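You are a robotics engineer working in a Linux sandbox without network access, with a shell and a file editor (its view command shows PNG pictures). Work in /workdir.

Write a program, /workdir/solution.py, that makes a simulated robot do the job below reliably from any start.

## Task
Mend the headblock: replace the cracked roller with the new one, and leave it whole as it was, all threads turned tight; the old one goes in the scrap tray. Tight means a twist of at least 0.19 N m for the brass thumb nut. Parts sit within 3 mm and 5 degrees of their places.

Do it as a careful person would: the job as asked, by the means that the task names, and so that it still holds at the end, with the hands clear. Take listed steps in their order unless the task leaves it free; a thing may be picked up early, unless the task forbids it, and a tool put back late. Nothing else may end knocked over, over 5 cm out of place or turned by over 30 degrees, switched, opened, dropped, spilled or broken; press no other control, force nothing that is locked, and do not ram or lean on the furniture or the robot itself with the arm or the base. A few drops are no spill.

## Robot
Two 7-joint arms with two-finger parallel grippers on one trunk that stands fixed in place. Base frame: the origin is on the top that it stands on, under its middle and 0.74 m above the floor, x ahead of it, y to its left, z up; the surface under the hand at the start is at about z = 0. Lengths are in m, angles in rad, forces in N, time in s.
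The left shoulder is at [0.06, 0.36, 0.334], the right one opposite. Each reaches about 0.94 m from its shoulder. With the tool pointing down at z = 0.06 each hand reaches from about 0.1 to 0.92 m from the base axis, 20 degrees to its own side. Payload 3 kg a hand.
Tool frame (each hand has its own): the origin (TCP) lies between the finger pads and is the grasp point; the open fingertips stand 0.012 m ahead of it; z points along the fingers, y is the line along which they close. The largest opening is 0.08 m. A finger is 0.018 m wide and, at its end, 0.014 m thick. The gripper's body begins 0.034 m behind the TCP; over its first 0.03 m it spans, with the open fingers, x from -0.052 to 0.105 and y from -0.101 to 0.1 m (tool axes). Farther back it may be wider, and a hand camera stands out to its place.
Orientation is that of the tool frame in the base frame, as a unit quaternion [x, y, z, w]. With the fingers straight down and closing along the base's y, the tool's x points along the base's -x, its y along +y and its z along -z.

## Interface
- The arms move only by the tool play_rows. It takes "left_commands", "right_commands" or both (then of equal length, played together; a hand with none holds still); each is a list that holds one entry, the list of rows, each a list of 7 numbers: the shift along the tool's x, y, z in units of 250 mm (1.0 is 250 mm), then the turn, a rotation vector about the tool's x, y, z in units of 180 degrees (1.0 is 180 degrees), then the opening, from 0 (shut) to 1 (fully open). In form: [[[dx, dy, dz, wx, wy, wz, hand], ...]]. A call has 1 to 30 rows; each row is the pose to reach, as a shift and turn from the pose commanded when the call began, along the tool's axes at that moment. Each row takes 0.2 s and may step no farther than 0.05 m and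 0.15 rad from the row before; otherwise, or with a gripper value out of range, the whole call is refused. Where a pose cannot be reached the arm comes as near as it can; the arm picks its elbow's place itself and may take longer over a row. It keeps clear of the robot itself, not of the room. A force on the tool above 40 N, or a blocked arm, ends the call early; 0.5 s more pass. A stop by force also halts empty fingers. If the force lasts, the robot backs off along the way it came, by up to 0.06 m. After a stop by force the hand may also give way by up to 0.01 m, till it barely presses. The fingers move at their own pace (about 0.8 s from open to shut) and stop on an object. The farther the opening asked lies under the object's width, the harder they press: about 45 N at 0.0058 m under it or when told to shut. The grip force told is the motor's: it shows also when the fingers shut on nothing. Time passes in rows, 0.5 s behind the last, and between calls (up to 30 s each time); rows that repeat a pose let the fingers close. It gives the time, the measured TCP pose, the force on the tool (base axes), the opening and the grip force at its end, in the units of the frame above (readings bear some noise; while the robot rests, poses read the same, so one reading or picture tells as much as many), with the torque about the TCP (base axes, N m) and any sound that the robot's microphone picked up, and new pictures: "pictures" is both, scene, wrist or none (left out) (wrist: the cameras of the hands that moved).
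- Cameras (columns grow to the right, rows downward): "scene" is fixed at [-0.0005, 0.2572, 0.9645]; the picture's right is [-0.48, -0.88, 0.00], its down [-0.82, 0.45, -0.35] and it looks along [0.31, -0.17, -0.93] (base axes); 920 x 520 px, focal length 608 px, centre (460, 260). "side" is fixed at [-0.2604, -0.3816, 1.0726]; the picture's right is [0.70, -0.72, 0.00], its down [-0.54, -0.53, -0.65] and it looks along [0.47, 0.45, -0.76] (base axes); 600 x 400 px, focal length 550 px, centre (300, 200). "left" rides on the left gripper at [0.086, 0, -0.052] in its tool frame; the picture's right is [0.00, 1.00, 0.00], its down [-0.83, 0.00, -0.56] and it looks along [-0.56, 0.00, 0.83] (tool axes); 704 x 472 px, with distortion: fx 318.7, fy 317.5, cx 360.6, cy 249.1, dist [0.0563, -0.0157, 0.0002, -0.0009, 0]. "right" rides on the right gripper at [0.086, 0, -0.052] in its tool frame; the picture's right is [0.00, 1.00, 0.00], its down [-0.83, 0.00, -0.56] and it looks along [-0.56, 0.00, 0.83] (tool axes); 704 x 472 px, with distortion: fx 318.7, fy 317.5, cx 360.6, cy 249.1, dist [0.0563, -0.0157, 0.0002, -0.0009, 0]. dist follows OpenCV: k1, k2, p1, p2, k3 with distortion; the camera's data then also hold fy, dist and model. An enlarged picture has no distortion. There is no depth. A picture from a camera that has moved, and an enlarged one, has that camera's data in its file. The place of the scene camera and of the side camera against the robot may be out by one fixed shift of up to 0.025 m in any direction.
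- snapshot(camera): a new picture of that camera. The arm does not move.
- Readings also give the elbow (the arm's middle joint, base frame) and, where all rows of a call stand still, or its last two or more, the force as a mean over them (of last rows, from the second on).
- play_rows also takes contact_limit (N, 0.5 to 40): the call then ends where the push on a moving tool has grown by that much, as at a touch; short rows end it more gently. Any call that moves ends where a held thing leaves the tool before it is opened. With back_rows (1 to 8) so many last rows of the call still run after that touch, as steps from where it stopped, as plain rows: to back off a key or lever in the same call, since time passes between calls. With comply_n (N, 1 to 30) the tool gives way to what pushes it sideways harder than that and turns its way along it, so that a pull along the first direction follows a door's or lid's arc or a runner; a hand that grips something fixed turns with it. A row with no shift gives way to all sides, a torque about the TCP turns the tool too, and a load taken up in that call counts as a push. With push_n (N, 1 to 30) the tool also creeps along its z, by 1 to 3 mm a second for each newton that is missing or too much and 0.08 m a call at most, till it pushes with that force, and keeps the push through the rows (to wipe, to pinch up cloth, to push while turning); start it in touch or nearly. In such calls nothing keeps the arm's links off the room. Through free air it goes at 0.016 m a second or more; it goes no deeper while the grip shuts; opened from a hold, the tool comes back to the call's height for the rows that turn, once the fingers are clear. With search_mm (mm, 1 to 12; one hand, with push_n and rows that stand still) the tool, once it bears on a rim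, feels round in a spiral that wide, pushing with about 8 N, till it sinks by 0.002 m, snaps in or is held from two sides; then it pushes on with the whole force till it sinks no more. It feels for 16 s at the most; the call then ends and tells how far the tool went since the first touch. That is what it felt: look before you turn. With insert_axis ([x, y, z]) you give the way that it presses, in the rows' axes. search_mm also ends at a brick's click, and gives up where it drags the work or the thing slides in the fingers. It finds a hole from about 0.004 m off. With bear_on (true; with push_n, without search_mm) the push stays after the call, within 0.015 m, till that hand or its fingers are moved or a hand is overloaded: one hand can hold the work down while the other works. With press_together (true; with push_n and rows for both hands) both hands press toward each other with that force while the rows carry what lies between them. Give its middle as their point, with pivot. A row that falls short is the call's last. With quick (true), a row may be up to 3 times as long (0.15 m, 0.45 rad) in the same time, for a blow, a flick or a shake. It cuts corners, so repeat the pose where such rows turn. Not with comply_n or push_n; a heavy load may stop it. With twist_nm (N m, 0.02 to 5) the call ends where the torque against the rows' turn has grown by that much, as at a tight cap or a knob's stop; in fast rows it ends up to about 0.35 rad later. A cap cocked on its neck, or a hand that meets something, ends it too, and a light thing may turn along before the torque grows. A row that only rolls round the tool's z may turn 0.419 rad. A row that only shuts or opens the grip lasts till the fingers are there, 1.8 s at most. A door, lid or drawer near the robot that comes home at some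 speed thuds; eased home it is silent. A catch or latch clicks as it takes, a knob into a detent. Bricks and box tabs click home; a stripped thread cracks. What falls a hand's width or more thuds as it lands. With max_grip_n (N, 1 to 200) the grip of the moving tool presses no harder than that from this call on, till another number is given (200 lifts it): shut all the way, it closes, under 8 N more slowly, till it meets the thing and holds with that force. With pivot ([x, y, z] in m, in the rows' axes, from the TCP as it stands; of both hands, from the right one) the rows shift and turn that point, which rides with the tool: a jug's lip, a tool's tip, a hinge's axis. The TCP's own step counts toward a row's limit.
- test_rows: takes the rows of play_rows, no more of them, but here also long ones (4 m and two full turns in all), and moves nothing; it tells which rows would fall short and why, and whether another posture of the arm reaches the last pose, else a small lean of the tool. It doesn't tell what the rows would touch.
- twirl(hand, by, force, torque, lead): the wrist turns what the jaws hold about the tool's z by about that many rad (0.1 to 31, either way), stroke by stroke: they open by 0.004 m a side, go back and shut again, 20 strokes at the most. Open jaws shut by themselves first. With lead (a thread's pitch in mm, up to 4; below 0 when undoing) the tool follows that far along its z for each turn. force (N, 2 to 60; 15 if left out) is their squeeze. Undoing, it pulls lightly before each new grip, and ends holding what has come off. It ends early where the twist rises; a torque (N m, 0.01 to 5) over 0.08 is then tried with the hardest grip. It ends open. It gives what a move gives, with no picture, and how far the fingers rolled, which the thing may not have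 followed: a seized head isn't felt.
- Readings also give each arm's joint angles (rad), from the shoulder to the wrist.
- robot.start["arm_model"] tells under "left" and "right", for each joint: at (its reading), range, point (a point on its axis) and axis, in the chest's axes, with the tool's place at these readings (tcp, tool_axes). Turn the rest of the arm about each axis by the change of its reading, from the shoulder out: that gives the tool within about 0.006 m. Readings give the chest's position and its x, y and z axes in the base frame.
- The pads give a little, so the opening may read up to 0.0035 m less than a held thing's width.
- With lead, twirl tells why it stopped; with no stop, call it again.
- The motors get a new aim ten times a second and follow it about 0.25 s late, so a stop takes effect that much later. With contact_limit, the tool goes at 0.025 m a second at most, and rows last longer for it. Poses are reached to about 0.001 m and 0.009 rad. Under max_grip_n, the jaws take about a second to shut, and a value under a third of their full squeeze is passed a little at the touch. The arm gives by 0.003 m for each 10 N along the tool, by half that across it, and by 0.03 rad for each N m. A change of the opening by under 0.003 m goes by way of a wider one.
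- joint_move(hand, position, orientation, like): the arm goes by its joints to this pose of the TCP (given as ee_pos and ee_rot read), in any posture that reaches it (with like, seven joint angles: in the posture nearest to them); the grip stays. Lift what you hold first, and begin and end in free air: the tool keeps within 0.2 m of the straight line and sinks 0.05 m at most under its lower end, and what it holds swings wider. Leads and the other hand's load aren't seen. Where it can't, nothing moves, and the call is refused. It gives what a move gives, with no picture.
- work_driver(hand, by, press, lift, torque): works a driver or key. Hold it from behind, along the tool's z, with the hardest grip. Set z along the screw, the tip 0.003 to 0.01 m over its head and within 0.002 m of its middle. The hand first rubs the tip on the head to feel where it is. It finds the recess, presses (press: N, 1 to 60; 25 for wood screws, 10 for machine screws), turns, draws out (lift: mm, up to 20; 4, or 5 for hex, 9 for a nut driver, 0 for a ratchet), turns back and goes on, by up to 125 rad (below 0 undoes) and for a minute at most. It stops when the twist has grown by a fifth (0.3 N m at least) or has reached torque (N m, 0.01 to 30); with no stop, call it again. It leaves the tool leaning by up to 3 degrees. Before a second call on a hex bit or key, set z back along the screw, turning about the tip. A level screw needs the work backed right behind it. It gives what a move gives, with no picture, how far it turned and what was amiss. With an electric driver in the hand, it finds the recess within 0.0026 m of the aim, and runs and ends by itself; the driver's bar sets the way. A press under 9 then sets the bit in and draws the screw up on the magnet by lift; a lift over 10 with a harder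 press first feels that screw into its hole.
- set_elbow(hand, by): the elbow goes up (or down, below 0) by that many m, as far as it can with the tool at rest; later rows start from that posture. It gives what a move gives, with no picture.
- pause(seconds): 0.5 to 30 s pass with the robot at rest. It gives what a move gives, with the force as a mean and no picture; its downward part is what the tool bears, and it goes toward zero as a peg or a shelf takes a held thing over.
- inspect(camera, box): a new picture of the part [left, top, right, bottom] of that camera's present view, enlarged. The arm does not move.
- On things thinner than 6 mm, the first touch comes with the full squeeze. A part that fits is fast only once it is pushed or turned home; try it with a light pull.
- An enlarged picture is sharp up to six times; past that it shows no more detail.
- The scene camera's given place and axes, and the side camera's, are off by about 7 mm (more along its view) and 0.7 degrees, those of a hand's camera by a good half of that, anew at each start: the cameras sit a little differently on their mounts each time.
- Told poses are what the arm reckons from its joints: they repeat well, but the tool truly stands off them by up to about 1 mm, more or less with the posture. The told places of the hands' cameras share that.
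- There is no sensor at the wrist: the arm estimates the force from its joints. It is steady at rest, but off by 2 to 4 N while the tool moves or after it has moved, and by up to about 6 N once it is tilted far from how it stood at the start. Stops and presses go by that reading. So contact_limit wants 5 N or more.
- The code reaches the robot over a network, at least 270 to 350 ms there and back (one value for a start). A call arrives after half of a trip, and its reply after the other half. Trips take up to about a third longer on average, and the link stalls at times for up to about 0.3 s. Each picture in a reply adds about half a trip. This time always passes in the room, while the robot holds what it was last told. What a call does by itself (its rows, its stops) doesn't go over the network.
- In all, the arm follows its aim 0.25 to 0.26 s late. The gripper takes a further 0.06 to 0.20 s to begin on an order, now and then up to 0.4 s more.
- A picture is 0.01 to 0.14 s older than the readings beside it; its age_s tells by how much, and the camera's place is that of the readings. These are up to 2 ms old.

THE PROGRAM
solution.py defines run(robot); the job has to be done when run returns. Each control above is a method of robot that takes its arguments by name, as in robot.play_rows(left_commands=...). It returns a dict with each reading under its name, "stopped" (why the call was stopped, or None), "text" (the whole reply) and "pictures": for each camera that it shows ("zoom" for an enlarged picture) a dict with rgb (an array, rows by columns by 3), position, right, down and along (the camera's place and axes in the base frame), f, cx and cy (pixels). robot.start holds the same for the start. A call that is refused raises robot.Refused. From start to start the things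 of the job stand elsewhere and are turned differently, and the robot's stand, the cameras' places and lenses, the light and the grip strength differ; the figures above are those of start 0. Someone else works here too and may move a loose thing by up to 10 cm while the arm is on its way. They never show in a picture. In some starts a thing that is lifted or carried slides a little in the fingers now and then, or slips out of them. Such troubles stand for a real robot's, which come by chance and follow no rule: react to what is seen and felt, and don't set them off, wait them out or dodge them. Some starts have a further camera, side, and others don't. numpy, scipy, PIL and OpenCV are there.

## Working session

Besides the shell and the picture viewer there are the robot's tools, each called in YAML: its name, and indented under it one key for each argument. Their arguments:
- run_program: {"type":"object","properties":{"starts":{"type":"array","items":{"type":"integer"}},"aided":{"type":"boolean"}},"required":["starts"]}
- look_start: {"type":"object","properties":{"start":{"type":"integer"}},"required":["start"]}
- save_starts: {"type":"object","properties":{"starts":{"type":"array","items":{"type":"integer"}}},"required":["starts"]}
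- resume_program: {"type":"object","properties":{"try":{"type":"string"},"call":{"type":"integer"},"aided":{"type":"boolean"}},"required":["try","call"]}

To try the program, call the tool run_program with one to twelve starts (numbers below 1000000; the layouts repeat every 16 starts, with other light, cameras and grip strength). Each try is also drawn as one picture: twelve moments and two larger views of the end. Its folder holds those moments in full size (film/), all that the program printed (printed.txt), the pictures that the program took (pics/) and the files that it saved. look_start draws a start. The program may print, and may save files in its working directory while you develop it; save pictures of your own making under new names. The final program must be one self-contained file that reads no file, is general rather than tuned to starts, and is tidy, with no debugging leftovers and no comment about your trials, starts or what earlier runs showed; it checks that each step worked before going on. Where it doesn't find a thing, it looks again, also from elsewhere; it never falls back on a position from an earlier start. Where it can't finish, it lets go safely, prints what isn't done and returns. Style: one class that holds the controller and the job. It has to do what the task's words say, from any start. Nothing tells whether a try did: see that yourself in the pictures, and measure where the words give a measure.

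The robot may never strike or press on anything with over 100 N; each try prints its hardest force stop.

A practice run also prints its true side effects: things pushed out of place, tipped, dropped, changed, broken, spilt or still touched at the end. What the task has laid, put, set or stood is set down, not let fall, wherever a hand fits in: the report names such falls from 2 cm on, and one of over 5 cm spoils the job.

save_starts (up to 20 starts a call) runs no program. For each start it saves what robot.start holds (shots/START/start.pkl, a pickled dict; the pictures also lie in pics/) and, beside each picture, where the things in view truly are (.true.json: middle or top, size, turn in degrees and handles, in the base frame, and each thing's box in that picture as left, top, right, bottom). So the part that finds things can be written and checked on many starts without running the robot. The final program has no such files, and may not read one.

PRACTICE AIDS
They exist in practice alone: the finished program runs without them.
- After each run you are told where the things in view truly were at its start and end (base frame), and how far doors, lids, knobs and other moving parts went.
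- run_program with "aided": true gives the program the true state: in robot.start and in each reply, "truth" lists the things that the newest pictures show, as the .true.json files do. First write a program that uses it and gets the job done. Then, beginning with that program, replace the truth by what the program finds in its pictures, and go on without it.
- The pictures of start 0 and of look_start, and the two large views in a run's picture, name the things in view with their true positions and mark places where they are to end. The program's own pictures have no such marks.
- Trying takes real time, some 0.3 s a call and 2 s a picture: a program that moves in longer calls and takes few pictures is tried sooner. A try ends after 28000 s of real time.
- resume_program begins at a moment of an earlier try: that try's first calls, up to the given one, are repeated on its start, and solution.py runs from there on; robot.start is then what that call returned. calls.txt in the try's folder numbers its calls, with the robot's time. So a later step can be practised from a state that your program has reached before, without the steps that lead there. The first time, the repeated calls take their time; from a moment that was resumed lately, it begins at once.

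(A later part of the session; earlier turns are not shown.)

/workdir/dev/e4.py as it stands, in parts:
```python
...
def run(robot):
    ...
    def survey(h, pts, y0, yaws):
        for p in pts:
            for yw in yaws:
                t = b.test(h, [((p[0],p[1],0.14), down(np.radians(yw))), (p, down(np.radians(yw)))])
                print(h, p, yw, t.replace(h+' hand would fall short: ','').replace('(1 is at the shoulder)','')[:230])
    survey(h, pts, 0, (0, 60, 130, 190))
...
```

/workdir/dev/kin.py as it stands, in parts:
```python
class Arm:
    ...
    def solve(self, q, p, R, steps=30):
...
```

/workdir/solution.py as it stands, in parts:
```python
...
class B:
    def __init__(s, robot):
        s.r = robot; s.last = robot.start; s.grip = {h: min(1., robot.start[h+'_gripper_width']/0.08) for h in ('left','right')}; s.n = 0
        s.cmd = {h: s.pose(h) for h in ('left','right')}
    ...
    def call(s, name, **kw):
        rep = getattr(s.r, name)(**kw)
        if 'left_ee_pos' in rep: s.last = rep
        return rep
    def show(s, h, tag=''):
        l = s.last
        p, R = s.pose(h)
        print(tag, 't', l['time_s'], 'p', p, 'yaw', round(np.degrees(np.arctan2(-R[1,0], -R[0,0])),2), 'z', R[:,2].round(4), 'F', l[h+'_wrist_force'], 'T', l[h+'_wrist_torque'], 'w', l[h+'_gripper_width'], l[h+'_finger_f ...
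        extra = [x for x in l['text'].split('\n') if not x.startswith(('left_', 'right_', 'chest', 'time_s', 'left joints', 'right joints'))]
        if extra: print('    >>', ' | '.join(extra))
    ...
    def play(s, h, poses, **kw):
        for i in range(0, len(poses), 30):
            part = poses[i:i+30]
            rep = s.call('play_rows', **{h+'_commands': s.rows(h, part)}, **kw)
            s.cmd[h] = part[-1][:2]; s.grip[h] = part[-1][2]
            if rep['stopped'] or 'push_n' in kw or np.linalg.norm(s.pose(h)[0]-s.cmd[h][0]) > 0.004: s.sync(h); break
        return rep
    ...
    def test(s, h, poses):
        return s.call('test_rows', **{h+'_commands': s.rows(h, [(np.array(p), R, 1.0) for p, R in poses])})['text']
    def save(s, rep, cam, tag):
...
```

```bash
cd /workdir
cat > dev/a_geom.py <<'EOF'
"""Mends the headblock: nuts off, cover off, roller swapped, cover on, nuts tight."""
from types import SimpleNamespace

import cv2
import numpy as np
from scipy import ndimage
from scipy.spatial.transform import Rotation

UP = np.array([0.0, 0.0, 1.0])
SIDE = {'right': 1.0, 'left': -1.0}
FULL_OPENING = 0.08
FINGERTIP = 0.012
CAMERA_AT = np.array([0.086, 0.0, -0.052])
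CAMERA_TILT = np.arctan2(0.56, 0.83)


# ---------------------------------------------------------------- poses

def turned(vector):
    return Rotation.from_rotvec(vector).as_matrix()


def turn_between(first, second):
    """The rotation vector that takes the first axes to the second, in the first axes."""
    return Rotation.from_matrix(first.T @ second).as_rotvec()


def spun(yaw):
    return turned(yaw * UP)


def pointing_down(yaw, lean=0.0):
    """Tool axes with the camera looking toward yaw; a lean raises the camera's side."""
    return spun(yaw) @ np.diag([-1.0, 1.0, -1.0]) @ turned([0.0, lean, 0.0])


def yaw_of(axes):
    return np.arctan2(-axes[0, 1], axes[1, 1])


def heading(yaw):
    return np.array([np.cos(yaw), np.sin(yaw), 0.0])


def wrapped(angle, period=2 * np.pi):
    return (angle + period / 2) % period - period / 2


def at_height(point, z):
    return np.array([point[0], point[1], z])


def apart(first, second):
    return np.hypot(first[..., 0] - second[..., 0], first[..., 1] - second[..., 1])


def placed(point, axes):
    return SimpleNamespace(at=np.array(point, float), axes=axes)


def glide(start, end, step=0.04, turn=0.14, sweep=None):
    """Poses from start (left out) to end; sweep is the change of yaw, if not the shortest."""
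    if sweep is None:
        sweep = wrapped(yaw_of(end.axes) - yaw_of(start.axes))
    tilt = turn_between(spun(sweep) @ start.axes, end.axes)
    count = max(np.linalg.norm(end.at - start.at) / step, (abs(sweep) + np.linalg.norm(tilt)) / turn)
    count = max(1, int(np.ceil(count)))
    return [placed(start.at + part * (end.at - start.at), spun(part * sweep) @ start.axes @ turned(part * tilt))
            for part in np.arange(1, count + 1) / count]


# ---------------------------------------------------------------- the arms and what they must miss

def read_arm(start, hand):
    model, chest = start['arm_model'][hand], np.array(start['chest position'])
    frame = np.array(start['chest axes']).T
    low, high = np.array(model['range']).T
    axes = np.array(model['axis']) @ frame.T
    return SimpleNamespace(
        zero=np.array(model['at']), low=low, high=high, side=SIDE[hand],
        points=np.array(model['point']) @ frame.T + chest, axes=axes / np.linalg.norm(axes, axis=1)[:, None],
        tcp=frame @ model['tcp'] + chest,
        tool=Rotation.from_matrix(frame @ np.array(model['tool_axes']).T).as_matrix())


def forward(arm, postures):
    """Joint points, joint axes, TCP and tool axes for many postures."""
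    postures = np.atleast_2d(postures)
    frame, shift = np.tile(np.eye(3), (len(postures), 1, 1)), np.zeros((len(postures), 3))
    points, axes = [], []
    for joint in range(7):
        points.append(frame @ arm.points[joint] + shift)
        axes.append(frame @ arm.axes[joint])
        frame = frame @ turned(np.outer(postures[:, joint] - arm.zero[joint], arm.axes[joint]))
        shift = points[-1] - frame @ arm.points[joint]
    return np.stack(points, 1), np.stack(axes, 1), frame @ arm.tcp + shift, frame @ arm.tool


def inverse(arm, postures, at, tool_axes, rounds=25):
    """The nearest postures that reach the poses, and by how much each misses."""
    postures = np.atleast_2d(postures).copy()
    for _ in range(rounds):
        points, axes, tcp, tool = forward(arm, postures)
        twist = Rotation.from_matrix(tool_axes @ tool.transpose(0, 2, 1)).as_rotvec()
        error = np.hstack([at - tcp, 0.3 * twist])
        miss = np.linalg.norm(error, axis=1)
        if miss.max() < 3e-4:
            break
        rates = np.concatenate([np.cross(axes, tcp[:, None] - points), 0.3 * axes], 2)
        damped = rates.transpose(0, 2, 1) @ rates + 1e-4 * np.eye(6)
        change = (rates @ np.linalg.solve(damped, error[..., None]))[..., 0]
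        change *= np.minimum(1, 0.4 / (np.abs(change).max(1, keepdims=True) + 1e-9))
        postures = np.clip(postures + change, arm.low, arm.high)
    return postures, miss


def seed_posture(arm, pose, swivel):
    """A rough elbow-up posture for the pose, with the elbow swung outward by swivel."""
    reach = pose.at - arm.points[0]
    bearing = arm.side * np.arctan2(reach[1], reach[0])
    middle = (arm.low[6] + arm.high[6]) / 2
    roll = middle + wrapped(bearing - arm.side * yaw_of(pose.axes) + 0.5 * swivel - middle)
    posture = [bearing - swivel, 0.4, swivel, 2.2, -0.8 * swivel, 0.6, roll]
    return np.clip(posture, arm.low + 0.1, arm.high - 0.1)


def arm_balls(arm, postures):
    """The arm as balls: 7 for its foot and shoulder, then the links, then 9 for the hand."""
    points, axes, tcp, tool = forward(arm, postures)
    shoulder, upper, elbow, wrist = points[:, 0], points[:, 2], points[:, 3], points[:, 5]
    forearm = axes[:, 4] * np.sign(np.sum(axes[:, 4] * (wrist - elbow), 1))[:, None]
    x, y, z = tool[..., 0], tool[..., 1], tool[..., 2]
    balls = [(shoulder - k * UP, r) for k, r in ((0.29, 0.095), (0.21, 0.08), (0.13, 0.07), (0.06, 0.07))]
    balls += [(shoulder + k * axes[:, 1], 0.065) for k in (-0.07, 0, 0.07)]
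    balls += [(shoulder + k * (upper - shoulder), 0.065) for k in (0.25, 0.45, 0.65, 0.85)]
    balls += [(elbow + k * axes[:, 3], 0.06) for k in (-0.055, 0, 0.055)]
    balls += [(wrist - k * forearm, 0.058) for k in (0.33, 0.27, 0.21)]
    balls += [(wrist - k * forearm - 0.075 * axes[:, 5], 0.04) for k in (0.14, 0.07, 0)]
    balls += [(wrist, 0.055)]
    balls += [(tcp - k * z, 0.05) for k in (0.245, 0.19, 0.135)]
    balls += [(tcp - 0.066 * z + k * y, 0.035) for k in (-0.07, -0.035, 0, 0.035, 0.07)]
    balls += [(tcp - 0.062 * z + 0.085 * x, 0.035)]
    return np.stack([centre for centre, _ in balls], 1), np.array([radius for _, radius in balls])


def posture_margin(arm, postures, other_balls):
    """How far the postures stay from the trunk, the other arm, the own foot and the joints' ends."""
    postures = np.atleast_2d(postures)
    centres, radii = arm_balls(arm, postures)
    moving, sizes = centres[:, 7:], radii[7:]
    trunk = np.hypot(moving[..., 0], moving[..., 1]) - 0.03 - sizes
    bracket = np.maximum(np.abs(moving - [0.0, 0.0, 0.05]) - [0.075, 0.035, 0.06], 0)
    bracket = np.linalg.norm(bracket, axis=2) - sizes
    other = np.linalg.norm(moving[:, :, None] - other_balls[0][0], axis=3) - sizes[:, None] - other_balls[1]
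    own = np.linalg.norm(centres[:, -10:, None] - centres[:, None, :7], axis=3) - radii[-10:, None] - radii[:7]
    joints = 0.2 * np.minimum(postures - arm.low, arm.high - postures).min(1)
    return np.min([trunk.min(1), bracket.min(1), other.min((1, 2)), own.min((1, 2)), joints], axis=0)


def hand_margin(pose, opening, tops, load=None):
    """How far the hand stays from the tops of things. Each box is (x, y, half x, half y, lowest z)."""
    local = (tops[apart(tops, pose.at) < 0.3] - pose.at) @ pose.axes
    if not len(local):
        return 0.1
    half = opening / 2
    boxes = [(0, 0, 0.052, 0.101, -0.034), (0.08, 0, 0.032, 0.03, -0.032),
             (0, 0, 0.009, half + 0.014, FINGERTIP), (0, 0, 0.011, half + 0.034, -0.008)]
    boxes = np.array(boxes + ([load] if load else []))
    beyond = np.stack([np.abs(local[:, None, 0] - boxes[:, 0]) - boxes[:, 2],
                       np.abs(local[:, None, 1] - boxes[:, 1]) - boxes[:, 3],
                       local[:, None, 2] - boxes[:, 4]], 2)
    return (np.linalg.norm(np.maximum(beyond, 0), axis=2) + np.minimum(beyond.max(2), 0)).min()


EOF
cat > dev/c_motion.py <<'EOF'
# ---------------------------------------------------------------- the controller and the job

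class Trouble(Exception):
    """A step could not be done."""


class HeadblockMender:
    def __init__(self, robot):
        self.robot = robot
        self.state = robot.start
        self.arms = {hand: read_arm(robot.start, hand) for hand in SIDE}
        self.aims = {hand: self.measured(hand) for hand in SIDE}
        self.doubt = {hand: 1.0 for hand in SIDE}
        self.openings = {hand: FULL_OPENING for hand in SIDE}
        self.mounts = {hand: np.zeros(6) for hand in SIDE}
        self.hand = 'right'
        self.load = None

    # ------------------------------------------------------------ readings and rows

    def call(self, control, **arguments):
        reply = getattr(self.robot, control)(**arguments)
        if 'left_ee_pos' in reply:
            self.state = reply
        return reply

    def reading(self, name, hand=None):
        return np.array(self.state[f'{hand or self.hand}_{name}'])

    def measured(self, hand=None):
        return placed(self.reading('ee_pos', hand), Rotation.from_quat(self.reading('ee_rot', hand)).as_matrix())

    @property
    def aim(self):
        """The pose last commanded, which the rows of the next call start from."""
        return self.aims[self.hand]

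    @property
    def arm(self):
        return self.arms[self.hand]

    def rows(self, poses, openings):
        return [[[*map(float, self.aim.axes.T @ (pose.at - self.aim.at) / 0.25),
                  *map(float, turn_between(self.aim.axes, pose.axes) / np.pi), float(opening / FULL_OPENING)]
                 for pose, opening in zip(poses, openings)]]

    def play(self, poses, openings=None, touching=False, **limits):
        """Plays the poses; tells whether the tool got to the last one."""
        openings = openings or [self.openings[self.hand]] * len(poses)
        for first in range(0, len(poses), 30):
            part, grips = poses[first:first + 30], openings[first:first + 30]
            start = self.aim
            reply = self.call('play_rows', **{f'{self.hand}_commands': self.rows(part, grips)}, **limits)
            self.openings[self.hand] = grips[-1]
            end, now = part[-1], self.measured()
            off = turn_between(end.axes, now.axes)
            if reply['stopped'] or np.linalg.norm(now.at - end.at) > 0.005 or np.linalg.norm(off) > 0.05:
                self.aims[self.hand], self.doubt[self.hand] = now, 1.0
                return False
            self.doubt[self.hand] += 0.01 + (np.linalg.norm(end.at - start.at) / 0.2) ** 2
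            gain = 0.0 if touching else self.doubt[self.hand] / (self.doubt[self.hand] + 1)
            self.doubt[self.hand] *= 1 - gain
            self.aims[self.hand] = placed(end.at + gain * (now.at - end.at), end.axes @ turned(min(gain, 0.25) * off))
        return True

    def shift(self, point, axes=None, step=0.04, **limits):
        goal = placed(point, self.aim.axes if axes is None else axes)
        return self.play(glide(self.aim, goal, step), **limits)

    def set_jaws(self, opening, **limits):
        self.play([self.aim], [opening], touching=True, **limits)
        return float(self.reading('gripper_width'))

    def in_reach(self, poses):
        poses = poses[::-1][::int(np.ceil(len(poses) / 30))][::-1]
        rows = self.rows(poses, [self.openings[self.hand]] * len(poses))
        return 'fall short' not in self.call('test_rows', **{f'{self.hand}_commands': rows})['text']

    def swing(self, pose, posture):
        """Goes to the pose by the joints; tells whether the robot agreed to."""
        try:
            reply = self.call('joint_move', hand=self.hand, position=pose.at.tolist(), like=posture.tolist(),
                              orientation=Rotation.from_matrix(pose.axes).as_quat().tolist())
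        except self.robot.Refused:
            return False
        there = not reply['stopped'] and np.linalg.norm(self.measured().at - pose.at) < 0.004
        self.aims[self.hand], self.doubt[self.hand] = pose if there else self.measured(), 0.5
        return there

    # ------------------------------------------------------------ planning and travel

    def other_balls(self):
        other = next(hand for hand in SIDE if hand != self.hand)
        return arm_balls(self.arms[other], self.reading('joint angles', other))

    def follow(self, postures, sequences):
        """The postures after each pose of the sequences, and the least margin on each."""
        margins, visited, other = np.inf, [], self.other_balls()
        for poses in zip(*sequences):
            postures, miss = inverse(self.arm, postures, np.array([pose.at for pose in poses]),
                                     np.array([pose.axes for pose in poses]))
            margin = np.where(miss < 0.002, posture_margin(self.arm, postures, other), -0.05 - miss)
            margins = np.minimum(margins, margin)
            visited.append(postures)
        return visited, margins

    def plans(self, sequences, costs, tops, opening, wanted=0.015):
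        """Ranks sequences of poses, best first, each with the posture that suits it."""
        swivels = np.array([-0.4, 0.0, 0.4, 0.8])
        repeated = [sequence for sequence in sequences for _ in swivels]
        seeds = [seed_posture(self.arm, sequence[0], swivel) for sequence in sequences for swivel in swivels]
        visited, margins = self.follow(np.array(seeds), repeated)
        margins = margins.reshape(len(sequences), -1)
        scores = np.minimum(margins, 0.025) - 0.002 * np.abs(swivels - 0.3)
        found = []
        for index, (sequence, cost) in enumerate(zip(sequences, costs)):
            best = scores[index].argmax()
            if margins[index, best] < -0.012:
                continue
            room = min(hand_margin(pose, opening, tops, self.load) for pose in sequence)
            found.append(SimpleNamespace(
                index=index, poses=sequence, posture=visited[0][index * len(swivels) + best], room=room,
                margin=margins[index, best], score=scores[index, best] + min(room, wanted) - cost))
        return sorted(found, key=lambda plan: -plan.score)

    def route(self, goal, sweep, tops):
        """Up, across and down to the goal, no higher than the things on the way ask for."""
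        opening = float(self.reading('gripper_width'))
        start = self.aim
        ends = min(hand_margin(pose, opening, tops, self.load) for pose in (start, goal))
        for height in np.arange(min(start.at[2], goal.at[2]), 0.46, 0.02):
            first = placed(at_height(start.at, max(height, start.at[2])), start.axes)
            last = placed(at_height(goal.at, max(height, goal.at[2])), goal.axes)
            across = glide(first, last, sweep=sweep)
            fine = glide(first, last, step=0.015, sweep=sweep)
            if min(hand_margin(pose, opening, tops, self.load) for pose in fine) >= min(0.02, ends - 0.001):
                break
        rise = glide(start, first) if first.at[2] > start.at[2] + 1e-4 else []
        sink = glide(last, goal) if last.at[2] > goal.at[2] + 1e-4 else []
        return rise + across + sink

    def travel(self, plan, tops, verify=True):
        """Brings the hand to the plan's first pose, in a posture that can do the rest."""
        goal, posture = plan.poses[0], self.reading('joint angles')
        sweep = wrapped(yaw_of(goal.axes) - yaw_of(self.aim.axes))
        bearings = (plan.posture[0] + plan.posture[2]) - (posture[0] + posture[2])
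        by_joints = self.arm.side * (bearings - (plan.posture[6] - posture[6]))
        sweep += 2 * np.pi * np.round((by_joints - sweep) / (2 * np.pi))
        path = self.route(goal, sweep, tops)
        rest = plan.poses[1:]
        start_margin = posture_margin(self.arm, posture, self.other_balls())[0]
        if self.follow(posture, [path + rest])[1][0] > min(plan.margin, start_margin, 0.012) - 0.004:
            if not verify or self.in_reach(path + rest):
                return self.play(path)
        return self.change_posture(plan, tops) and (not rest or self.in_reach(rest))

    def change_posture(self, plan, tops):
        goal, opening = plan.poses[0], float(self.reading('gripper_width'))
        for height in np.arange(min(self.aim.at[2], goal.at[2]), 0.46, 0.03):
            ends = [placed(at_height(pose.at, max(height, pose.at[2])), pose.axes) for pose in (self.aim, goal)]
            first = inverse(self.arm, self.reading('joint angles'), ends[0].at, ends[0].axes)[0][0]
            last = inverse(self.arm, plan.posture, ends[1].at, ends[1].axes)[0][0]
            _, _, tcps, tools = forward(self.arm, np.linspace(first, last, 20))
            if min(hand_margin(placed(tcp, tool), opening, tops, self.load) for tcp, tool in zip(tcps, tools)) > 0.03 \
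                    and tcps[:, 2].min() > 0.07:
                break
        if ends[0].at[2] > self.aim.at[2] + 1e-4:
            self.shift(ends[0].at)
        return self.swing(ends[1], last) and (ends[1].at[2] < goal.at[2] + 1e-4 or self.shift(goal.at, goal.axes))

    def park(self, hand):
        """Folds an arm away, high up, with the flat of its shoulder toward the work."""
        working, self.hand = self.hand, hand
        posture = np.array([0.6, -0.1, -0.86, 1.75, -0.08, 1.45, -0.8])
        _, _, tcp, tool = forward(self.arm, posture)
        self.shift(at_height(self.aim.at, max(self.aim.at[2], 0.42)))
        parked = self.swing(placed(tcp[0], tool[0]), posture)
        self.hand = working
        return parked

EOF
cat > dev/e9.py <<'EOF'
import pickle, time
def things(rep, name):
    return [x for x in rep['truth'] if x['name'] == name]
def run(robot):
    m = HeadblockMender(robot); S = robot.start
    hb = things(S, 'headblock')[0]; c = np.array(hb['centre']); psi = np.radians(hb['yaw']+90)
    lf = things(S, 'headblock leaflet')[0]
    g = np.array([[a, b, (b+0.0965)*1.373] for a in np.arange(-.21,.211,.01) for b in np.arange(-.0965,.097,.01)])
    tops = g @ spun(np.radians(lf['yaw'])).T + at_height(lf['centre'], 0)
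    g = np.array([[a, b, .072] for a in np.arange(-.1,.101,.01) for b in (-.02,0,.02)])
    tops = np.vstack([tops, g @ spun(np.radians(hb['yaw'])).T + at_height(c, 0)])
    print('park', m.park('left'), m.reading('joint angles','left'), m.reading('ee_pos','left'), m.state['time_s'])
    m.shift(at_height(m.aim.at, 0.42))
    def snap(tag):
        rep = m.call('snapshot', camera='right'); pic = dict(rep['pictures']['right']); pic['truth'] = rep['truth']; pic['ee'] = (m.reading('ee_pos'), m.reading('ee_rot'), m.reading('joint angles'))
        pickle.dump(pic, open(tag+'.pkl','wb'))
    def go(seqs, tag, costs=None):
        t = time.time(); pl = m.plans(seqs, costs if costs is not None else [0]*len(seqs), tops, 0.08); t = time.time()-t
        if not pl: print(tag, 'no plan'); return
        ok = m.travel(pl[0], tops)
        print(tag, ok, pl[0].index, 'margin %.3f room %.3f' % (pl[0].margin, pl[0].room), 'plan %.1fs' % t, m.state['time_s'], m.reading('joint angles'), ((m.measured().at-pl[0].poses[0].at)*1000).round(1))
        return pl[0]
    for k, (p, yaw, lean) in enumerate([((.30,-.15,.42),90,30), ((.30,.12,.40),90,10), ((.28,.2,.30),60,0), ((.28,.05,.36),0,20)]):
        go([[placed(p, pointing_down(np.radians(yaw), np.radians(lean)))]], f'survey{k}'); snap(f'survey{k}')
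    for k, (yaw, z, back) in enumerate([(0,.21,0.0), (0,.125,-0.025), (60,.15,0.0), (120,.14,-.01), (180,.125,-0.025), (180,.2,0.0)]):
        seqs, costs = [], []
        for dy in (0,-15,15,-30,30):
            for dz in (0, .04):
                y = psi + np.radians(yaw+dy)
                seqs.append([placed(at_height(c, z+dz) - back*heading(y), pointing_down(y))]); costs.append(abs(dy)*1e-4+dz*.1)
        if go(seqs, f'cal{k}', costs): snap(f'cal{k}')
    for n in things(S, 'brass thumb nut'):
        seqs, costs = [], []
        for half in (67.5, 45, 22.5):
            for y in np.radians(np.arange(0, 360, 15)):
                hh = np.radians(half); p = at_height(n['centre'], .0725)
                seqs.append([placed(p+.045*UP, pointing_down(y))] + [placed(p, pointing_down(y+f*hh)) for f in (0,-.5,-1,0,.5,1)]); costs.append((67.5-half)*2e-4)
        pl = m.plans(seqs, costs, tops, 0.04)
        print('stroke', n['centre'], [(p.index//24, p.index%24*15, round(p.margin,3), round(p.room,3)) for p in pl[:4]])
        print('   ', m.travel(pl[0], tops), m.reading('joint angles'), m.state['time_s'])
    for name, z in (('new roller', 0.021),):
        p = at_height(things(S, name)[0]['centre'], z)
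        seqs = [[placed(p+.07*UP, pointing_down(y)), placed(p, pointing_down(y))] for y in np.radians(np.arange(0, 360, 15))]
        if go(seqs, name): snap('roller')
EOF
cat dev/a_geom.py dev/c_motion.py dev/e9.py > solution.py; python3 -c "import solution"
```

```text
(no output)
```

run_program:
  starts: [3,5,7,9]
  aided: true

```text
start 3: the program ran to its end; ended at 49 s after 40 calls; force stops 0; side effects: none; picture: runs/012_start3/film.png
truly, at the start (base frame, m): headblock middle [0.236, 0.025, 0.035], turned -87.0 degrees; new roller middle [0.066, 0.143, 0.01], turned 16.0 degrees; head cover middle [0.236, 0.025, 0.053], turned -87.0 degrees; brass thumb nut middle [0.232, 0.103, 0.065], turned -87.0 degrees; brass thumb nut middle [0.241, -0.053, 0.065], turned -87.0 degrees; cracked roller middle [0.226, -0.012, 0.034], turned -87.0 degrees; scrap tray top [0.236, -0.183, 0.004], turned -84.0 degrees; green tile block middle [0.56, 0.36, 0.048], turned 89.0 degrees; headblock leaflet middle [0.482, -0.008, 0.133], turned -79.0 degrees
truly, at the end (base frame, m): headblock middle [0.236, 0.025, 0.035], turned -87.0 degrees; new roller middle [0.066, 0.143, 0.01], turned 16.0 degrees; head cover middle [0.236, 0.025, 0.053], turned -87.0 degrees; brass thumb nut middle [0.232, 0.103, 0.065], turned -87.0 degrees; brass thumb nut middle [0.241, -0.053, 0.065], turned -87.0 degrees; cracked roller middle [0.226, -0.012, 0.034], turned -87.0 degrees; scrap tray top [0.236, -0.183, 0.004], turned -84.0 degrees; green spares tray middle [0.27, 0.26, 0.006], turned -90.0 degrees; plectrum tin middle [0.14, 0.4, 0.008], turned -87.0 degrees; scrap tray middle [0.236, -0.183, 0.014], turned -84.0 degrees; step four key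 middle [0.569, 0.689, 0.123], slid to -0.0 (shut 0.0, open 0.003); step five key middle [0.611, 0.689, 0.123], slid to -0.0 (shut 0.0, open 0.003); step three key middle [0.527, 0.689, 0.123], slid to -0.0 (shut 0.0, open 0.003); step six key middle [0.653, 0.689, 0.123], slid to -0.0 (shut 0.0, open 0.003); step two key middle [0.485, 0.689, 0.123], slid to -0.0 (shut 0.0, open 0.003); step seven key middle [0.695, 0.689, 0.123], slid to -0.0 (shut 0.0, open 0.003)
truly, parts that move: step four key slides from 0 (shut) to 3 (open) mm: -0 at the start, -0 to -0 on the way, -0 at the end; step five key slides from 0 (shut) to 3 (open) mm: -0 at the start, -0 to -0 on the way, -0 at the end; step three key slides from 0 (shut) to 3 (open) mm: -0 at the start, -0 to -0 on the way, -0 at the end; step six key slides from 0 (shut) to 3 (open) mm: -0 at the start, -0 to -0 on the way, -0 at the end; step two key slides from 0 (shut) to 3 (open) mm: -0 at the start, -0 to -0 on the way, -0 at the end; step seven key slides from 0 (shut) to 3 (open) mm: -0 at the start, -0 to -0 on the way, -0 at the end; step one key slides from 0 (shut) to 3 (open) mm: -0 at the start, -0 to -0 on the way, -0 at the end
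park True [ 0.546 -0.096 -0.812  1.751 -0.072  1.449 -0.803] [0.5773 0.5244 0.4857] 3.6
survey0 True 0 margin 0.141 room 0.250 plan 0.0s 9.2 [ 0.518 -0.534  0.332  2.332 -0.199  1.693 -0.785] [ 0.2 -0.7 -0.6]
survey1 True 0 margin 0.123 room 0.214 plan 0.0s 12.3 [ 0.599  0.04   0.546  1.819 -0.091  1.457 -0.403] [-0.3  1.3  0.7]
survey2 True 0 margin 0.105 room 0.158 plan 0.0s 15.1 [ 0.684  0.22   0.546  1.908 -0.133  1.047  0.239] [ 0.9  0.1 -0.2]
survey3 True 0 margin 0.143 room 0.230 plan 0.0s 18.8 [ 0.539 -0.171  0.405  2.155  0.351  1.367  0.822] [-0.8 -0.2 -0.2]
cal0 True 0 margin 0.083 room 0.126 plan 0.0s 21.3 [ 0.578 -0.206  0.578  2.62   0.18   0.702  0.953] [ 0.6 -0.1  0.1]
cal1 True 0 margin 0.084 room 0.041 plan 0.0s 23.6 [ 0.504  0.094  0.565  2.613 -0.105  0.452  1.107] [ 0.6 -0.   0.3]
cal2 True 0 margin 0.077 room 0.066 plan 0.0s 26.9 [ 0.503 -0.026  0.646  2.649  0.023  0.517  0.024] [-0.3  0.  -0.1]
cal3 True 0 margin 0.080 room 0.056 plan 0.0s 30.2 [ 0.51   0.028  0.646  2.634 -0.04   0.489 -0.956] [ 0.4  0.1 -0.3]
cal4 True 0 margin 0.070 room 0.041 plan 0.0s 33.6 [ 0.494  0.037  0.689  2.691 -0.068  0.421 -1.951] [ 0.6 -0.2 -0.7]
cal5 True 0 margin 0.082 room 0.116 plan 0.0s 35.8 [ 0.508 -0.188  0.653  2.627  0.183  0.672 -2.185] [ 0.2 -0.3  0.1]
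stroke [0.232, 0.103, 0.065] [(0, 135, np.float64(0.073), np.float64(-0.008)), (0, 60, np.float64(0.055), np.float64(-0.009)), (0, 165, np.float64(0.074), np.float64(-0.009)), (0, 210, np.float64(0.074), np.float64(-0.009))]
    True [ 0.586  0.278  0.593  2.414 -0.312  0.515 -0.916] 39.0
stroke [0.241, -0.053, 0.065] [(0, 60, np.float64(0.035), np.float64(-0.009)), (0, 135, np.float64(0.035), np.float64(-0.009)), (0, 75, np.float64(0.035), np.float64(-0.009)), (0, 180, np.float64(0.035), np.float64(-0.009))]
    True [ 0.545 -0.089  0.525  2.864  0.138  0.358 -0.106] 42.6
new roller True 15 margin 0.035 room 0.038 plan 0.1s 48.1 [ 0.723  0.459  0.775  2.346 -0.634  0.553 -1.925] [-0.7  0.3 -0.4]

start 5: the program ran to its end; ended at 50 s after 40 calls; force stops 0; side effects: none; picture: runs/012_start5/film.png
truly, at the start (base frame, m): headblock middle [0.216, 0.125, 0.035], turned -92.0 degrees; new roller middle [0.228, 0.34, 0.014], turned 18.0 degrees; head cover middle [0.216, 0.125, 0.053], turned -92.0 degrees; brass thumb nut middle [0.218, 0.203, 0.065], turned -92.0 degrees; brass thumb nut middle [0.214, 0.047, 0.065], turned -92.0 degrees; cracked roller middle [0.203, 0.089, 0.034], turned -92.0 degrees; scrap tray top [0.229, -0.088, 0.004], turned -65.0 degrees; headblock leaflet middle [0.463, 0.12, 0.133], turned -84.0 degrees; green tour shirt middle [0.343, 0.591, 0.032], its own corners (two of the hem, then the upper outer ends) [[0.264, 0.587, 0.001], [0.336, 0.595, 0.001], [0.392, 0.493, 0.001], [0.288, 0.668, 0.001]], the middle of its top edge [0.427, 0.569, 0.005], 20% lying open; green tile block middle [0.56, 0.46, 0.048], turned 89.0 degrees; step one key middle [0.443, 0.789, 0.123], slid to -0.0 (shut 0.0, open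 0.003); step two key middle [0.485, 0.789, 0.123], slid to -0.0 (shut 0.0, open 0.003); step three key middle [0.527, 0.789, 0.123], slid to -0.0 (shut 0.0, open 0.003); step four key middle [0.569, 0.789, 0.123], slid to -0.0 (shut 0.0, open 0.003); scrap tray middle [0.229, -0.088, 0.014], turned -65.0 degrees; fifth c synthesiser key middle [0.275, 0.795, 0.124], turned to -0.0 degrees (shut 0.0, open 4.0)
truly, at the end (base frame, m): headblock middle [0.216, 0.125, 0.035], turned -92.0 degrees; new roller middle [0.228, 0.34, 0.014], turned 18.0 degrees; head cover middle [0.216, 0.125, 0.053], turned -92.0 degrees; brass thumb nut middle [0.218, 0.203, 0.065], turned -92.0 degrees; brass thumb nut middle [0.214, 0.047, 0.065], turned -92.0 degrees; cracked roller middle [0.203, 0.089, 0.034], turned -92.0 degrees; scrap tray top [0.229, -0.088, 0.004], turned -65.0 degrees; green spares tray middle [0.265, 0.34, 0.006], turned -90.0 degrees; plectrum tin middle [0.14, 0.5, 0.008], turned -87.0 degrees; green tour shirt middle [0.343, 0.591, 0.032], its own corners (two of the hem, then the upper outer ends) [[0.264, 0.587, 0.001], [0.336, 0.595, 0.001], [0.392, 0.493, 0.001], [0.288, 0.668, 0.001]], the middle of its top edge [0.427, 0.569, 0.005], 20% lying open; headblock leaflet middle [0.463, 0.12, 0.133], turned -84.0 degrees; green tile block middle [0.56, 0.46, 0.048], turned 89.0 degrees; scrap tray middle [0.229, -0.088, 0.014], turned -65.0 degrees; step four key middle [0.569, 0.789, 0.123], slid to -0.0 (shut 0.0, open 0.003)
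truly, parts that move: step one key slides from 0 (shut) to 3 (open) mm: -0 at the start, -0 to -0 on the way, -0 at the end; step two key slides from 0 (shut) to 3 (open) mm: -0 at the start, -0 to -0 on the way, -0 at the end; step three key slides from 0 (shut) to 3 (open) mm: -0 at the start, -0 to -0 on the way, -0 at the end; step four key slides from 0 (shut) to 3 (open) mm: -0 at the start, -0 to -0 on the way, -0 at the end; fifth c synthesiser key turns from 0 (shut) to 4 (open) degrees: -0 at the start, -0 to -0 on the way, -0 at the end
park True [ 0.529 -0.089 -0.796  1.747 -0.068  1.45  -0.808] [0.578  0.5244 0.4852] 3.7
survey0 True 0 margin 0.140 room 0.240 plan 0.0s 10.0 [ 0.819 -0.497  0.091  2.323 -0.283  1.728 -0.665] [ 0.5  0.1 -0.3]
survey1 True 0 margin 0.123 room 0.221 plan 0.0s 13.4 [ 0.89   0.028  0.25   1.831 -0.08   1.443 -0.412] [-0.8  0.6  0.1]
survey2 True 0 margin 0.105 room 0.168 plan 0.0s 16.1 [ 0.944  0.195  0.267  1.908 -0.059  1.045  0.187] [ 0.3  0.1 -0.1]
survey3 True 0 margin 0.143 room 0.238 plan 0.0s 20.0 [ 0.808 -0.155  0.148  2.152  0.312  1.361  0.853] [-0.1 -0.4  0.4]
cal0 True 0 margin 0.094 room 0.126 plan 0.0s 22.7 [ 0.911  0.065  0.349  2.339 -0.024  0.744  1.309] [-0.5  0.3  0.4]
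cal1 True 0 margin 0.110 room 0.041 plan 0.0s 25.2 [ 0.97   0.265  0.234  2.34  -0.124  0.545  1.339] [0.3 0.4 0.3]
cal2 True 0 margin 0.105 room 0.066 plan 0.0s 28.6 [ 0.834  0.199  0.415  2.368 -0.15   0.593  0.353] [ 0.2 -0.8 -0.1]
cal3 True 0 margin 0.103 room 0.056 plan 0.0s 32.1 [ 0.707  0.264  0.552  2.339 -0.255  0.592 -0.606] [ 0.3 -0.2 -0.6]
cal4 True 0 margin 0.095 room 0.041 plan 0.0s 35.5 [ 0.552  0.309  0.721  2.377 -0.387  0.56  -1.525] [0.2 0.2 0.5]
cal5 True 0 margin 0.095 room 0.116 plan 0.0s 37.7 [ 0.414  0.115  0.846  2.349 -0.131  0.717 -1.749] [-0.5 -0.3  0.2]
stroke [0.218, 0.203, 0.065] [(0, 75, np.float64(0.039), np.float64(-0.008)), (0, 105, np.float64(0.039), np.float64(-0.009)), (0, 165, np.float64(0.039), np.float64(-0.009)), (0, 135, np.float64(0.046), np.float64(-0.009))]
    True [ 0.874  0.468  0.422  2.079 -0.3    0.658  0.19 ] 42.7
stroke [0.214, 0.047, 0.065] [(0, 75, np.float64(0.025), np.float64(-0.008)), (0, 105, np.float64(0.041), np.float64(-0.009)), (0, 165, np.float64(0.04), np.float64(-0.009)), (0, 135, np.float64(0.041), np.float64(-0.009))]
    True [ 0.682  0.115  0.503  2.616 -0.126  0.426 -0.009] 45.1
new roller True 12 margin 0.040 room 0.013 plan 0.1s 49.4 [ 0.885  0.937  0.595  1.435 -0.59   0.951 -1.504] [-0.4 -0.2  0.2]

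start 7: the program ran to its end; ended at 53 s after 41 calls; force stops 0; side effects: none; picture: runs/012_start7/film.png
truly, at the start (base frame, m): headblock middle [0.165, 0.152, 0.035], turned -85.0 degrees; new roller middle [0.357, 0.176, 0.01], turned -49.0 degrees; head cover middle [0.165, 0.152, 0.053], turned -85.0 degrees; brass thumb nut middle [0.157, 0.23, 0.065], turned -85.0 degrees; brass thumb nut middle [0.172, 0.074, 0.065], turned -85.0 degrees; cracked roller middle [0.156, 0.115, 0.034], turned -85.0 degrees; scrap tray top [0.32, -0.002, 0.004], turned 0.0 degrees; headblock leaflet middle [0.541, 0.1, 0.133], turned -97.0 degrees; green tour shirt middle [0.343, 0.591, 0.032], its own corners (two of the hem, then the upper outer ends) [[0.264, 0.587, 0.001], [0.336, 0.595, 0.001], [0.392, 0.493, 0.001], [0.288, 0.668, 0.001]], the middle of its top edge [0.427, 0.569, 0.005], 20% lying open; green spares tray middle [0.318, 0.375, 0.006], turned -88.0 degrees; green tile block middle [0.56, 0.46, 0.048], turned 89.0 degrees; plectrum tin middle [0.14, 0.5, 0.008], turned -87.0 degrees; fifth c synthesiser key middle [0.275, 0.795, 0.124], turned to -0.0 degrees (shut 0.0, open 4.0); step one key middle [0.443, 0.789, 0.123], slid to -0.0 (shut 0.0, open 0.003); fourth b synthesiser key middle [0.252, 0.789, 0.124], turned to -0.0 degrees (shut 0.0, open 4.0); fourth a synthesiser key middle [0.227, 0.781, 0.123], turned to -0.0 degrees (shut 0.0, open 4.0)
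truly, at the end (base frame, m): headblock middle [0.165, 0.152, 0.035], turned -85.0 degrees; new roller middle [0.357, 0.176, 0.01], turned -49.0 degrees; head cover middle [0.165, 0.152, 0.053], turned -85.0 degrees; brass thumb nut middle [0.157, 0.23, 0.065], turned -85.0 degrees; brass thumb nut middle [0.172, 0.074, 0.065], turned -85.0 degrees; cracked roller middle [0.156, 0.115, 0.034], turned -85.0 degrees; scrap tray top [0.32, -0.002, 0.004], turned 0.0 degrees; headblock leaflet middle [0.541, 0.1, 0.133], turned -97.0 degrees; scrap tray middle [0.32, -0.002, 0.014], turned 0.0 degrees; green spares tray middle [0.318, 0.375, 0.006], turned -88.0 degrees; green tile block middle [0.56, 0.46, 0.048], turned 89.0 degrees; green tour shirt middle [0.343, 0.591, 0.032], its own corners (two of the hem, then the upper outer ends) [[0.264, 0.587, 0.001], [0.336, 0.595, 0.001], [0.392, 0.493, 0.001], [0.288, 0.668, 0.001]], the middle of its top edge [0.427, 0.569, 0.005], 20% lying open
truly, parts that move: fifth c synthesiser key turns from 0 (shut) to 4 (open) degrees: -0 at the start, -0 to -0 on the way, -0 at the end; step one key slides from 0 (shut) to 3 (open) mm: -0 at the start, -0 to -0 on the way, -0 at the end; fourth b synthesiser key turns from 0 (shut) to 4 (open) degrees: -0 at the start, -0 to -0 on the way, -0 at the end; fourth a synthesiser key turns from 0 (shut) to 4 (open) degrees: -0 at the start, -0 to -0 on the way, -0 at the end
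park True [ 0.536 -0.089 -0.805  1.747 -0.065  1.452 -0.813] [0.5776 0.5246 0.4854] 4.0
survey0 True 0 margin 0.140 room 0.266 plan 0.0s 10.2 [ 0.639 -0.515  0.236  2.328 -0.23   1.707 -0.735] [ 0.  -0.2 -0.2]
survey1 True 0 margin 0.123 room 0.298 plan 0.0s 13.5 [ 0.717  0.037  0.424  1.822 -0.087  1.454 -0.408] [-0.1  0.6  0.4]
survey2 True 0 margin 0.105 room 0.222 plan 0.0s 16.5 [ 0.787  0.206  0.435  1.909 -0.098  1.047  0.215] [-0.1  0.2 -0.2]
survey3 True 0 margin 0.143 room 0.288 plan 0.0s 20.4 [ 0.648 -0.162  0.298  2.155  0.34   1.363  0.829] [ 0.4 -0.1 -0.2]
cal0 True 0 margin 0.065 room 0.126 plan 0.0s 23.4 [ 0.824  0.11   0.546  2.293 -0.08   0.757  1.34 ] [-0.2 -0.1  0.3]
cal1 True 0 margin 0.080 room 0.041 plan 0.0s 25.9 [ 0.894  0.318  0.415  2.288 -0.243  0.574  1.41 ] [ 0.2  0.3 -0.3]
cal2 True 0 margin 0.073 room 0.066 plan 0.0s 29.4 [ 0.731  0.267  0.625  2.314 -0.274  0.628  0.424] [ 0.9 -0.4 -0.3]
cal3 True 0 margin 0.071 room 0.056 plan 0.0s 32.9 [ 0.593  0.358  0.771  2.279 -0.421  0.646 -0.51 ] [0.1 0.2 0.4]
cal4 True 0 margin 0.054 room 0.041 plan 0.0s 36.2 [ 0.443  0.445  0.935  2.313 -0.616  0.646 -1.389] [-0.1 -0.1  0.4]
cal5 True 0 margin 0.065 room 0.116 plan 0.0s 38.5 [ 0.215  0.281  1.159  2.292 -0.377  0.768 -1.593] [ 0.6 -0.8 -0.6]
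stroke [0.157, 0.23, 0.065] [(2, 120, np.float64(0.028), np.float64(-0.009)), (2, 135, np.float64(0.026), np.float64(-0.009)), (2, 105, np.float64(0.01), np.float64(-0.008)), (2, 150, np.float64(0.008), np.float64(-0.009))]
    True [ 0.77   0.569  0.654  2.019 -0.517  0.721 -0.344] 42.5
stroke [0.172, 0.074, 0.065] [(1, 195, np.float64(0.033), np.float64(-0.009)), (1, 210, np.float64(0.035), np.float64(-0.009)), (2, 225, np.float64(0.044), np.float64(-0.008)), (2, 240, np.float64(0.027), np.float64(-0.008))]
    True [ 0.126  0.328  1.108  2.539 -0.606  0.532 -1.653] 46.4
new roller True 0 margin 0.145 room 0.058 plan 0.1s 52.0 [ 0.714  0.581  0.356  1.965 -0.316  0.653  1.274] [-0.2  0.1 -0.2]

start 9: the program ran to its end; ended at 53 s after 41 calls; force stops 0; side effects: none; picture: runs/012_start9/film.png
truly, at the start (base frame, m): headblock middle [0.164, 0.01, 0.035], turned -73.0 degrees; new roller middle [0.145, 0.182, 0.01], turned -7.0 degrees; head cover middle [0.164, 0.01, 0.053], turned -73.0 degrees; brass thumb nut middle [0.141, 0.085, 0.065], turned -73.0 degrees; brass thumb nut middle [0.186, -0.064, 0.065], turned -73.0 degrees; cracked roller middle [0.162, -0.028, 0.034], turned -73.0 degrees; scrap tray top [0.325, -0.205, 0.004], turned -84.0 degrees; headblock leaflet middle [0.547, -0.083, 0.133], turned -78.0 degrees; green tile block middle [0.56, 0.36, 0.048], turned 89.0 degrees; green spares tray middle [0.295, 0.221, 0.006], turned -93.0 degrees; green tour shirt middle [0.343, 0.491, 0.032], its own corners (two of the hem, then the upper outer ends) [[0.264, 0.487, 0.001], [0.336, 0.495, 0.001], [0.392, 0.393, 0.001], [0.288, 0.568, 0.001]], the middle of its top edge [0.427, 0.469, 0.005], 20% lying open
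truly, at the end (base frame, m): headblock middle [0.164, 0.01, 0.035], turned -73.0 degrees; new roller middle [0.145, 0.182, 0.01], turned -7.0 degrees; head cover middle [0.164, 0.01, 0.053], turned -73.0 degrees; brass thumb nut middle [0.141, 0.085, 0.065], turned -73.0 degrees; brass thumb nut middle [0.186, -0.064, 0.065], turned -73.0 degrees; cracked roller middle [0.162, -0.028, 0.034], turned -73.0 degrees; scrap tray top [0.325, -0.205, 0.004], turned -84.0 degrees; green spares tray middle [0.295, 0.221, 0.006], turned -93.0 degrees; plectrum tin middle [0.14, 0.4, 0.008], turned -87.0 degrees; green tour shirt middle [0.343, 0.491, 0.032], its own corners (two of the hem, then the upper outer ends) [[0.264, 0.487, 0.001], [0.336, 0.495, 0.001], [0.392, 0.393, 0.001], [0.288, 0.568, 0.001]], the middle of its top edge [0.427, 0.469, 0.005], 20% lying open; step four key middle [0.569, 0.689, 0.123], slid to -0.0 (shut 0.0, open 0.003); step five key middle [0.611, 0.689, 0.123], slid to -0.0 (shut 0.0, open 0.003); step three key middle [0.527, 0.689, 0.123], slid to -0.0 (shut 0.0, open 0.003); step six key middle [0.653, 0.689, 0.123], slid to -0.0 (shut 0.0, open 0.003); step two key middle [0.485, 0.689, 0.123], slid to -0.0 (shut 0.0, open 0.003); step seven key middle [0.695, 0.689, 0.123], slid to -0.0 (shut 0.0, open 0.003)
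truly, parts that move: step four key slides from 0 (shut) to 3 (open) mm: -0 at the start, -0 to -0 on the way, -0 at the end; step five key slides from 0 (shut) to 3 (open) mm: -0 at the start, -0 to -0 on the way, -0 at the end; step three key slides from 0 (shut) to 3 (open) mm: -0 at the start, -0 to -0 on the way, -0 at the end; step six key slides from 0 (shut) to 3 (open) mm: -0 at the start, -0 to -0 on the way, -0 at the end; step two key slides from 0 (shut) to 3 (open) mm: -0 at the start, -0 to -0 on the way, -0 at the end; step seven key slides from 0 (shut) to 3 (open) mm: -0 at the start, -0 to -0 on the way, -0 at the end; step one key slides from 0 (shut) to 3 (open) mm: -0 at the start, -0 to -0 on the way, -0 at the end
park True [ 0.508 -0.091 -0.775  1.751 -0.068  1.45  -0.808] [0.577  0.524  0.4856] 4.0
survey0 True 0 margin 0.140 room 0.299 plan 0.0s 9.9 [ 0.482 -0.539  0.363  2.33  -0.19   1.695 -0.799] [ 0.6 -0.8  0.6]
survey1 True 0 margin 0.123 room 0.256 plan 0.0s 13.2 [ 0.56   0.035  0.585  1.829 -0.094  1.445 -0.403] [-0.9  1.2 -0.4]
survey2 True 0 margin 0.105 room 0.215 plan 0.0s 16.1 [ 0.651  0.223  0.581  1.906 -0.138  1.056  0.244] [-0.4 -0.3  0.5]
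survey3 True 0 margin 0.143 room 0.273 plan 0.0s 20.0 [ 0.503 -0.168  0.435  2.149  0.36   1.377  0.815] [0.4 0.1 0.3]
cal0 True 4 margin 0.033 room 0.126 plan 0.0s 23.3 [ 0.71  -0.353  0.623  2.738  0.316  0.714  0.501] [ 0.8 -0.9 -0.8]
cal1 True 0 margin 0.042 room 0.041 plan 0.0s 26.0 [ 0.51  -0.009  0.737  2.735  0.009  0.414  0.935] [ 0.4 -0.4  0. ]
cal2 True 0 margin 0.034 room 0.066 plan 0.0s 29.4 [ 0.672 -0.152  0.665  2.773  0.195  0.492 -0.185] [0.2 0.1 0.1]
cal3 True 0 margin 0.049 room 0.056 plan 0.0s 32.9 [ 0.771 -0.091  0.571  2.761  0.112  0.459 -1.155] [-0.4 -0.1 -0.1]
cal4 True 0 margin 0.044 room 0.041 plan 0.0s 36.3 [ 0.873 -0.079  0.504  2.819  0.098  0.394 -2.152] [-0.3 -0.2 -0.1]
cal5 True 0 margin 0.057 room 0.116 plan 0.0s 38.8 [ 0.894 -0.291  0.433  2.749  0.195  0.668 -2.283] [0. 0. 0.]
stroke [0.141, 0.085, 0.065] [(1, 225, np.float64(0.023), np.float64(-0.009)), (2, 240, np.float64(0.031), np.float64(-0.008)), (1, 210, np.float64(0.021), np.float64(-0.009)), (2, 225, np.float64(0.042), np.float64(-0.009))]
    True [ 0.895  0.157  0.469  2.559 -0.161  0.449 -2.421] 42.2
stroke [0.186, -0.064, 0.065] [(0, 105, np.float64(0.017), np.float64(-0.009)), (0, 150, np.float64(0.017), np.float64(-0.009)), (0, 135, np.float64(0.017), np.float64(-0.009)), (0, 90, np.float64(0.017), np.float64(-0.009))]
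    True [ 0.457 -0.225  0.846  2.953  0.464  0.375 -0.974] 46.0
new roller True 17 margin 0.019 room 0.014 plan 0.0s 51.8 [ 0.55   0.616  0.841  2.175 -0.759  0.677 -2.522] [-0.2  0.5  0.2]
```

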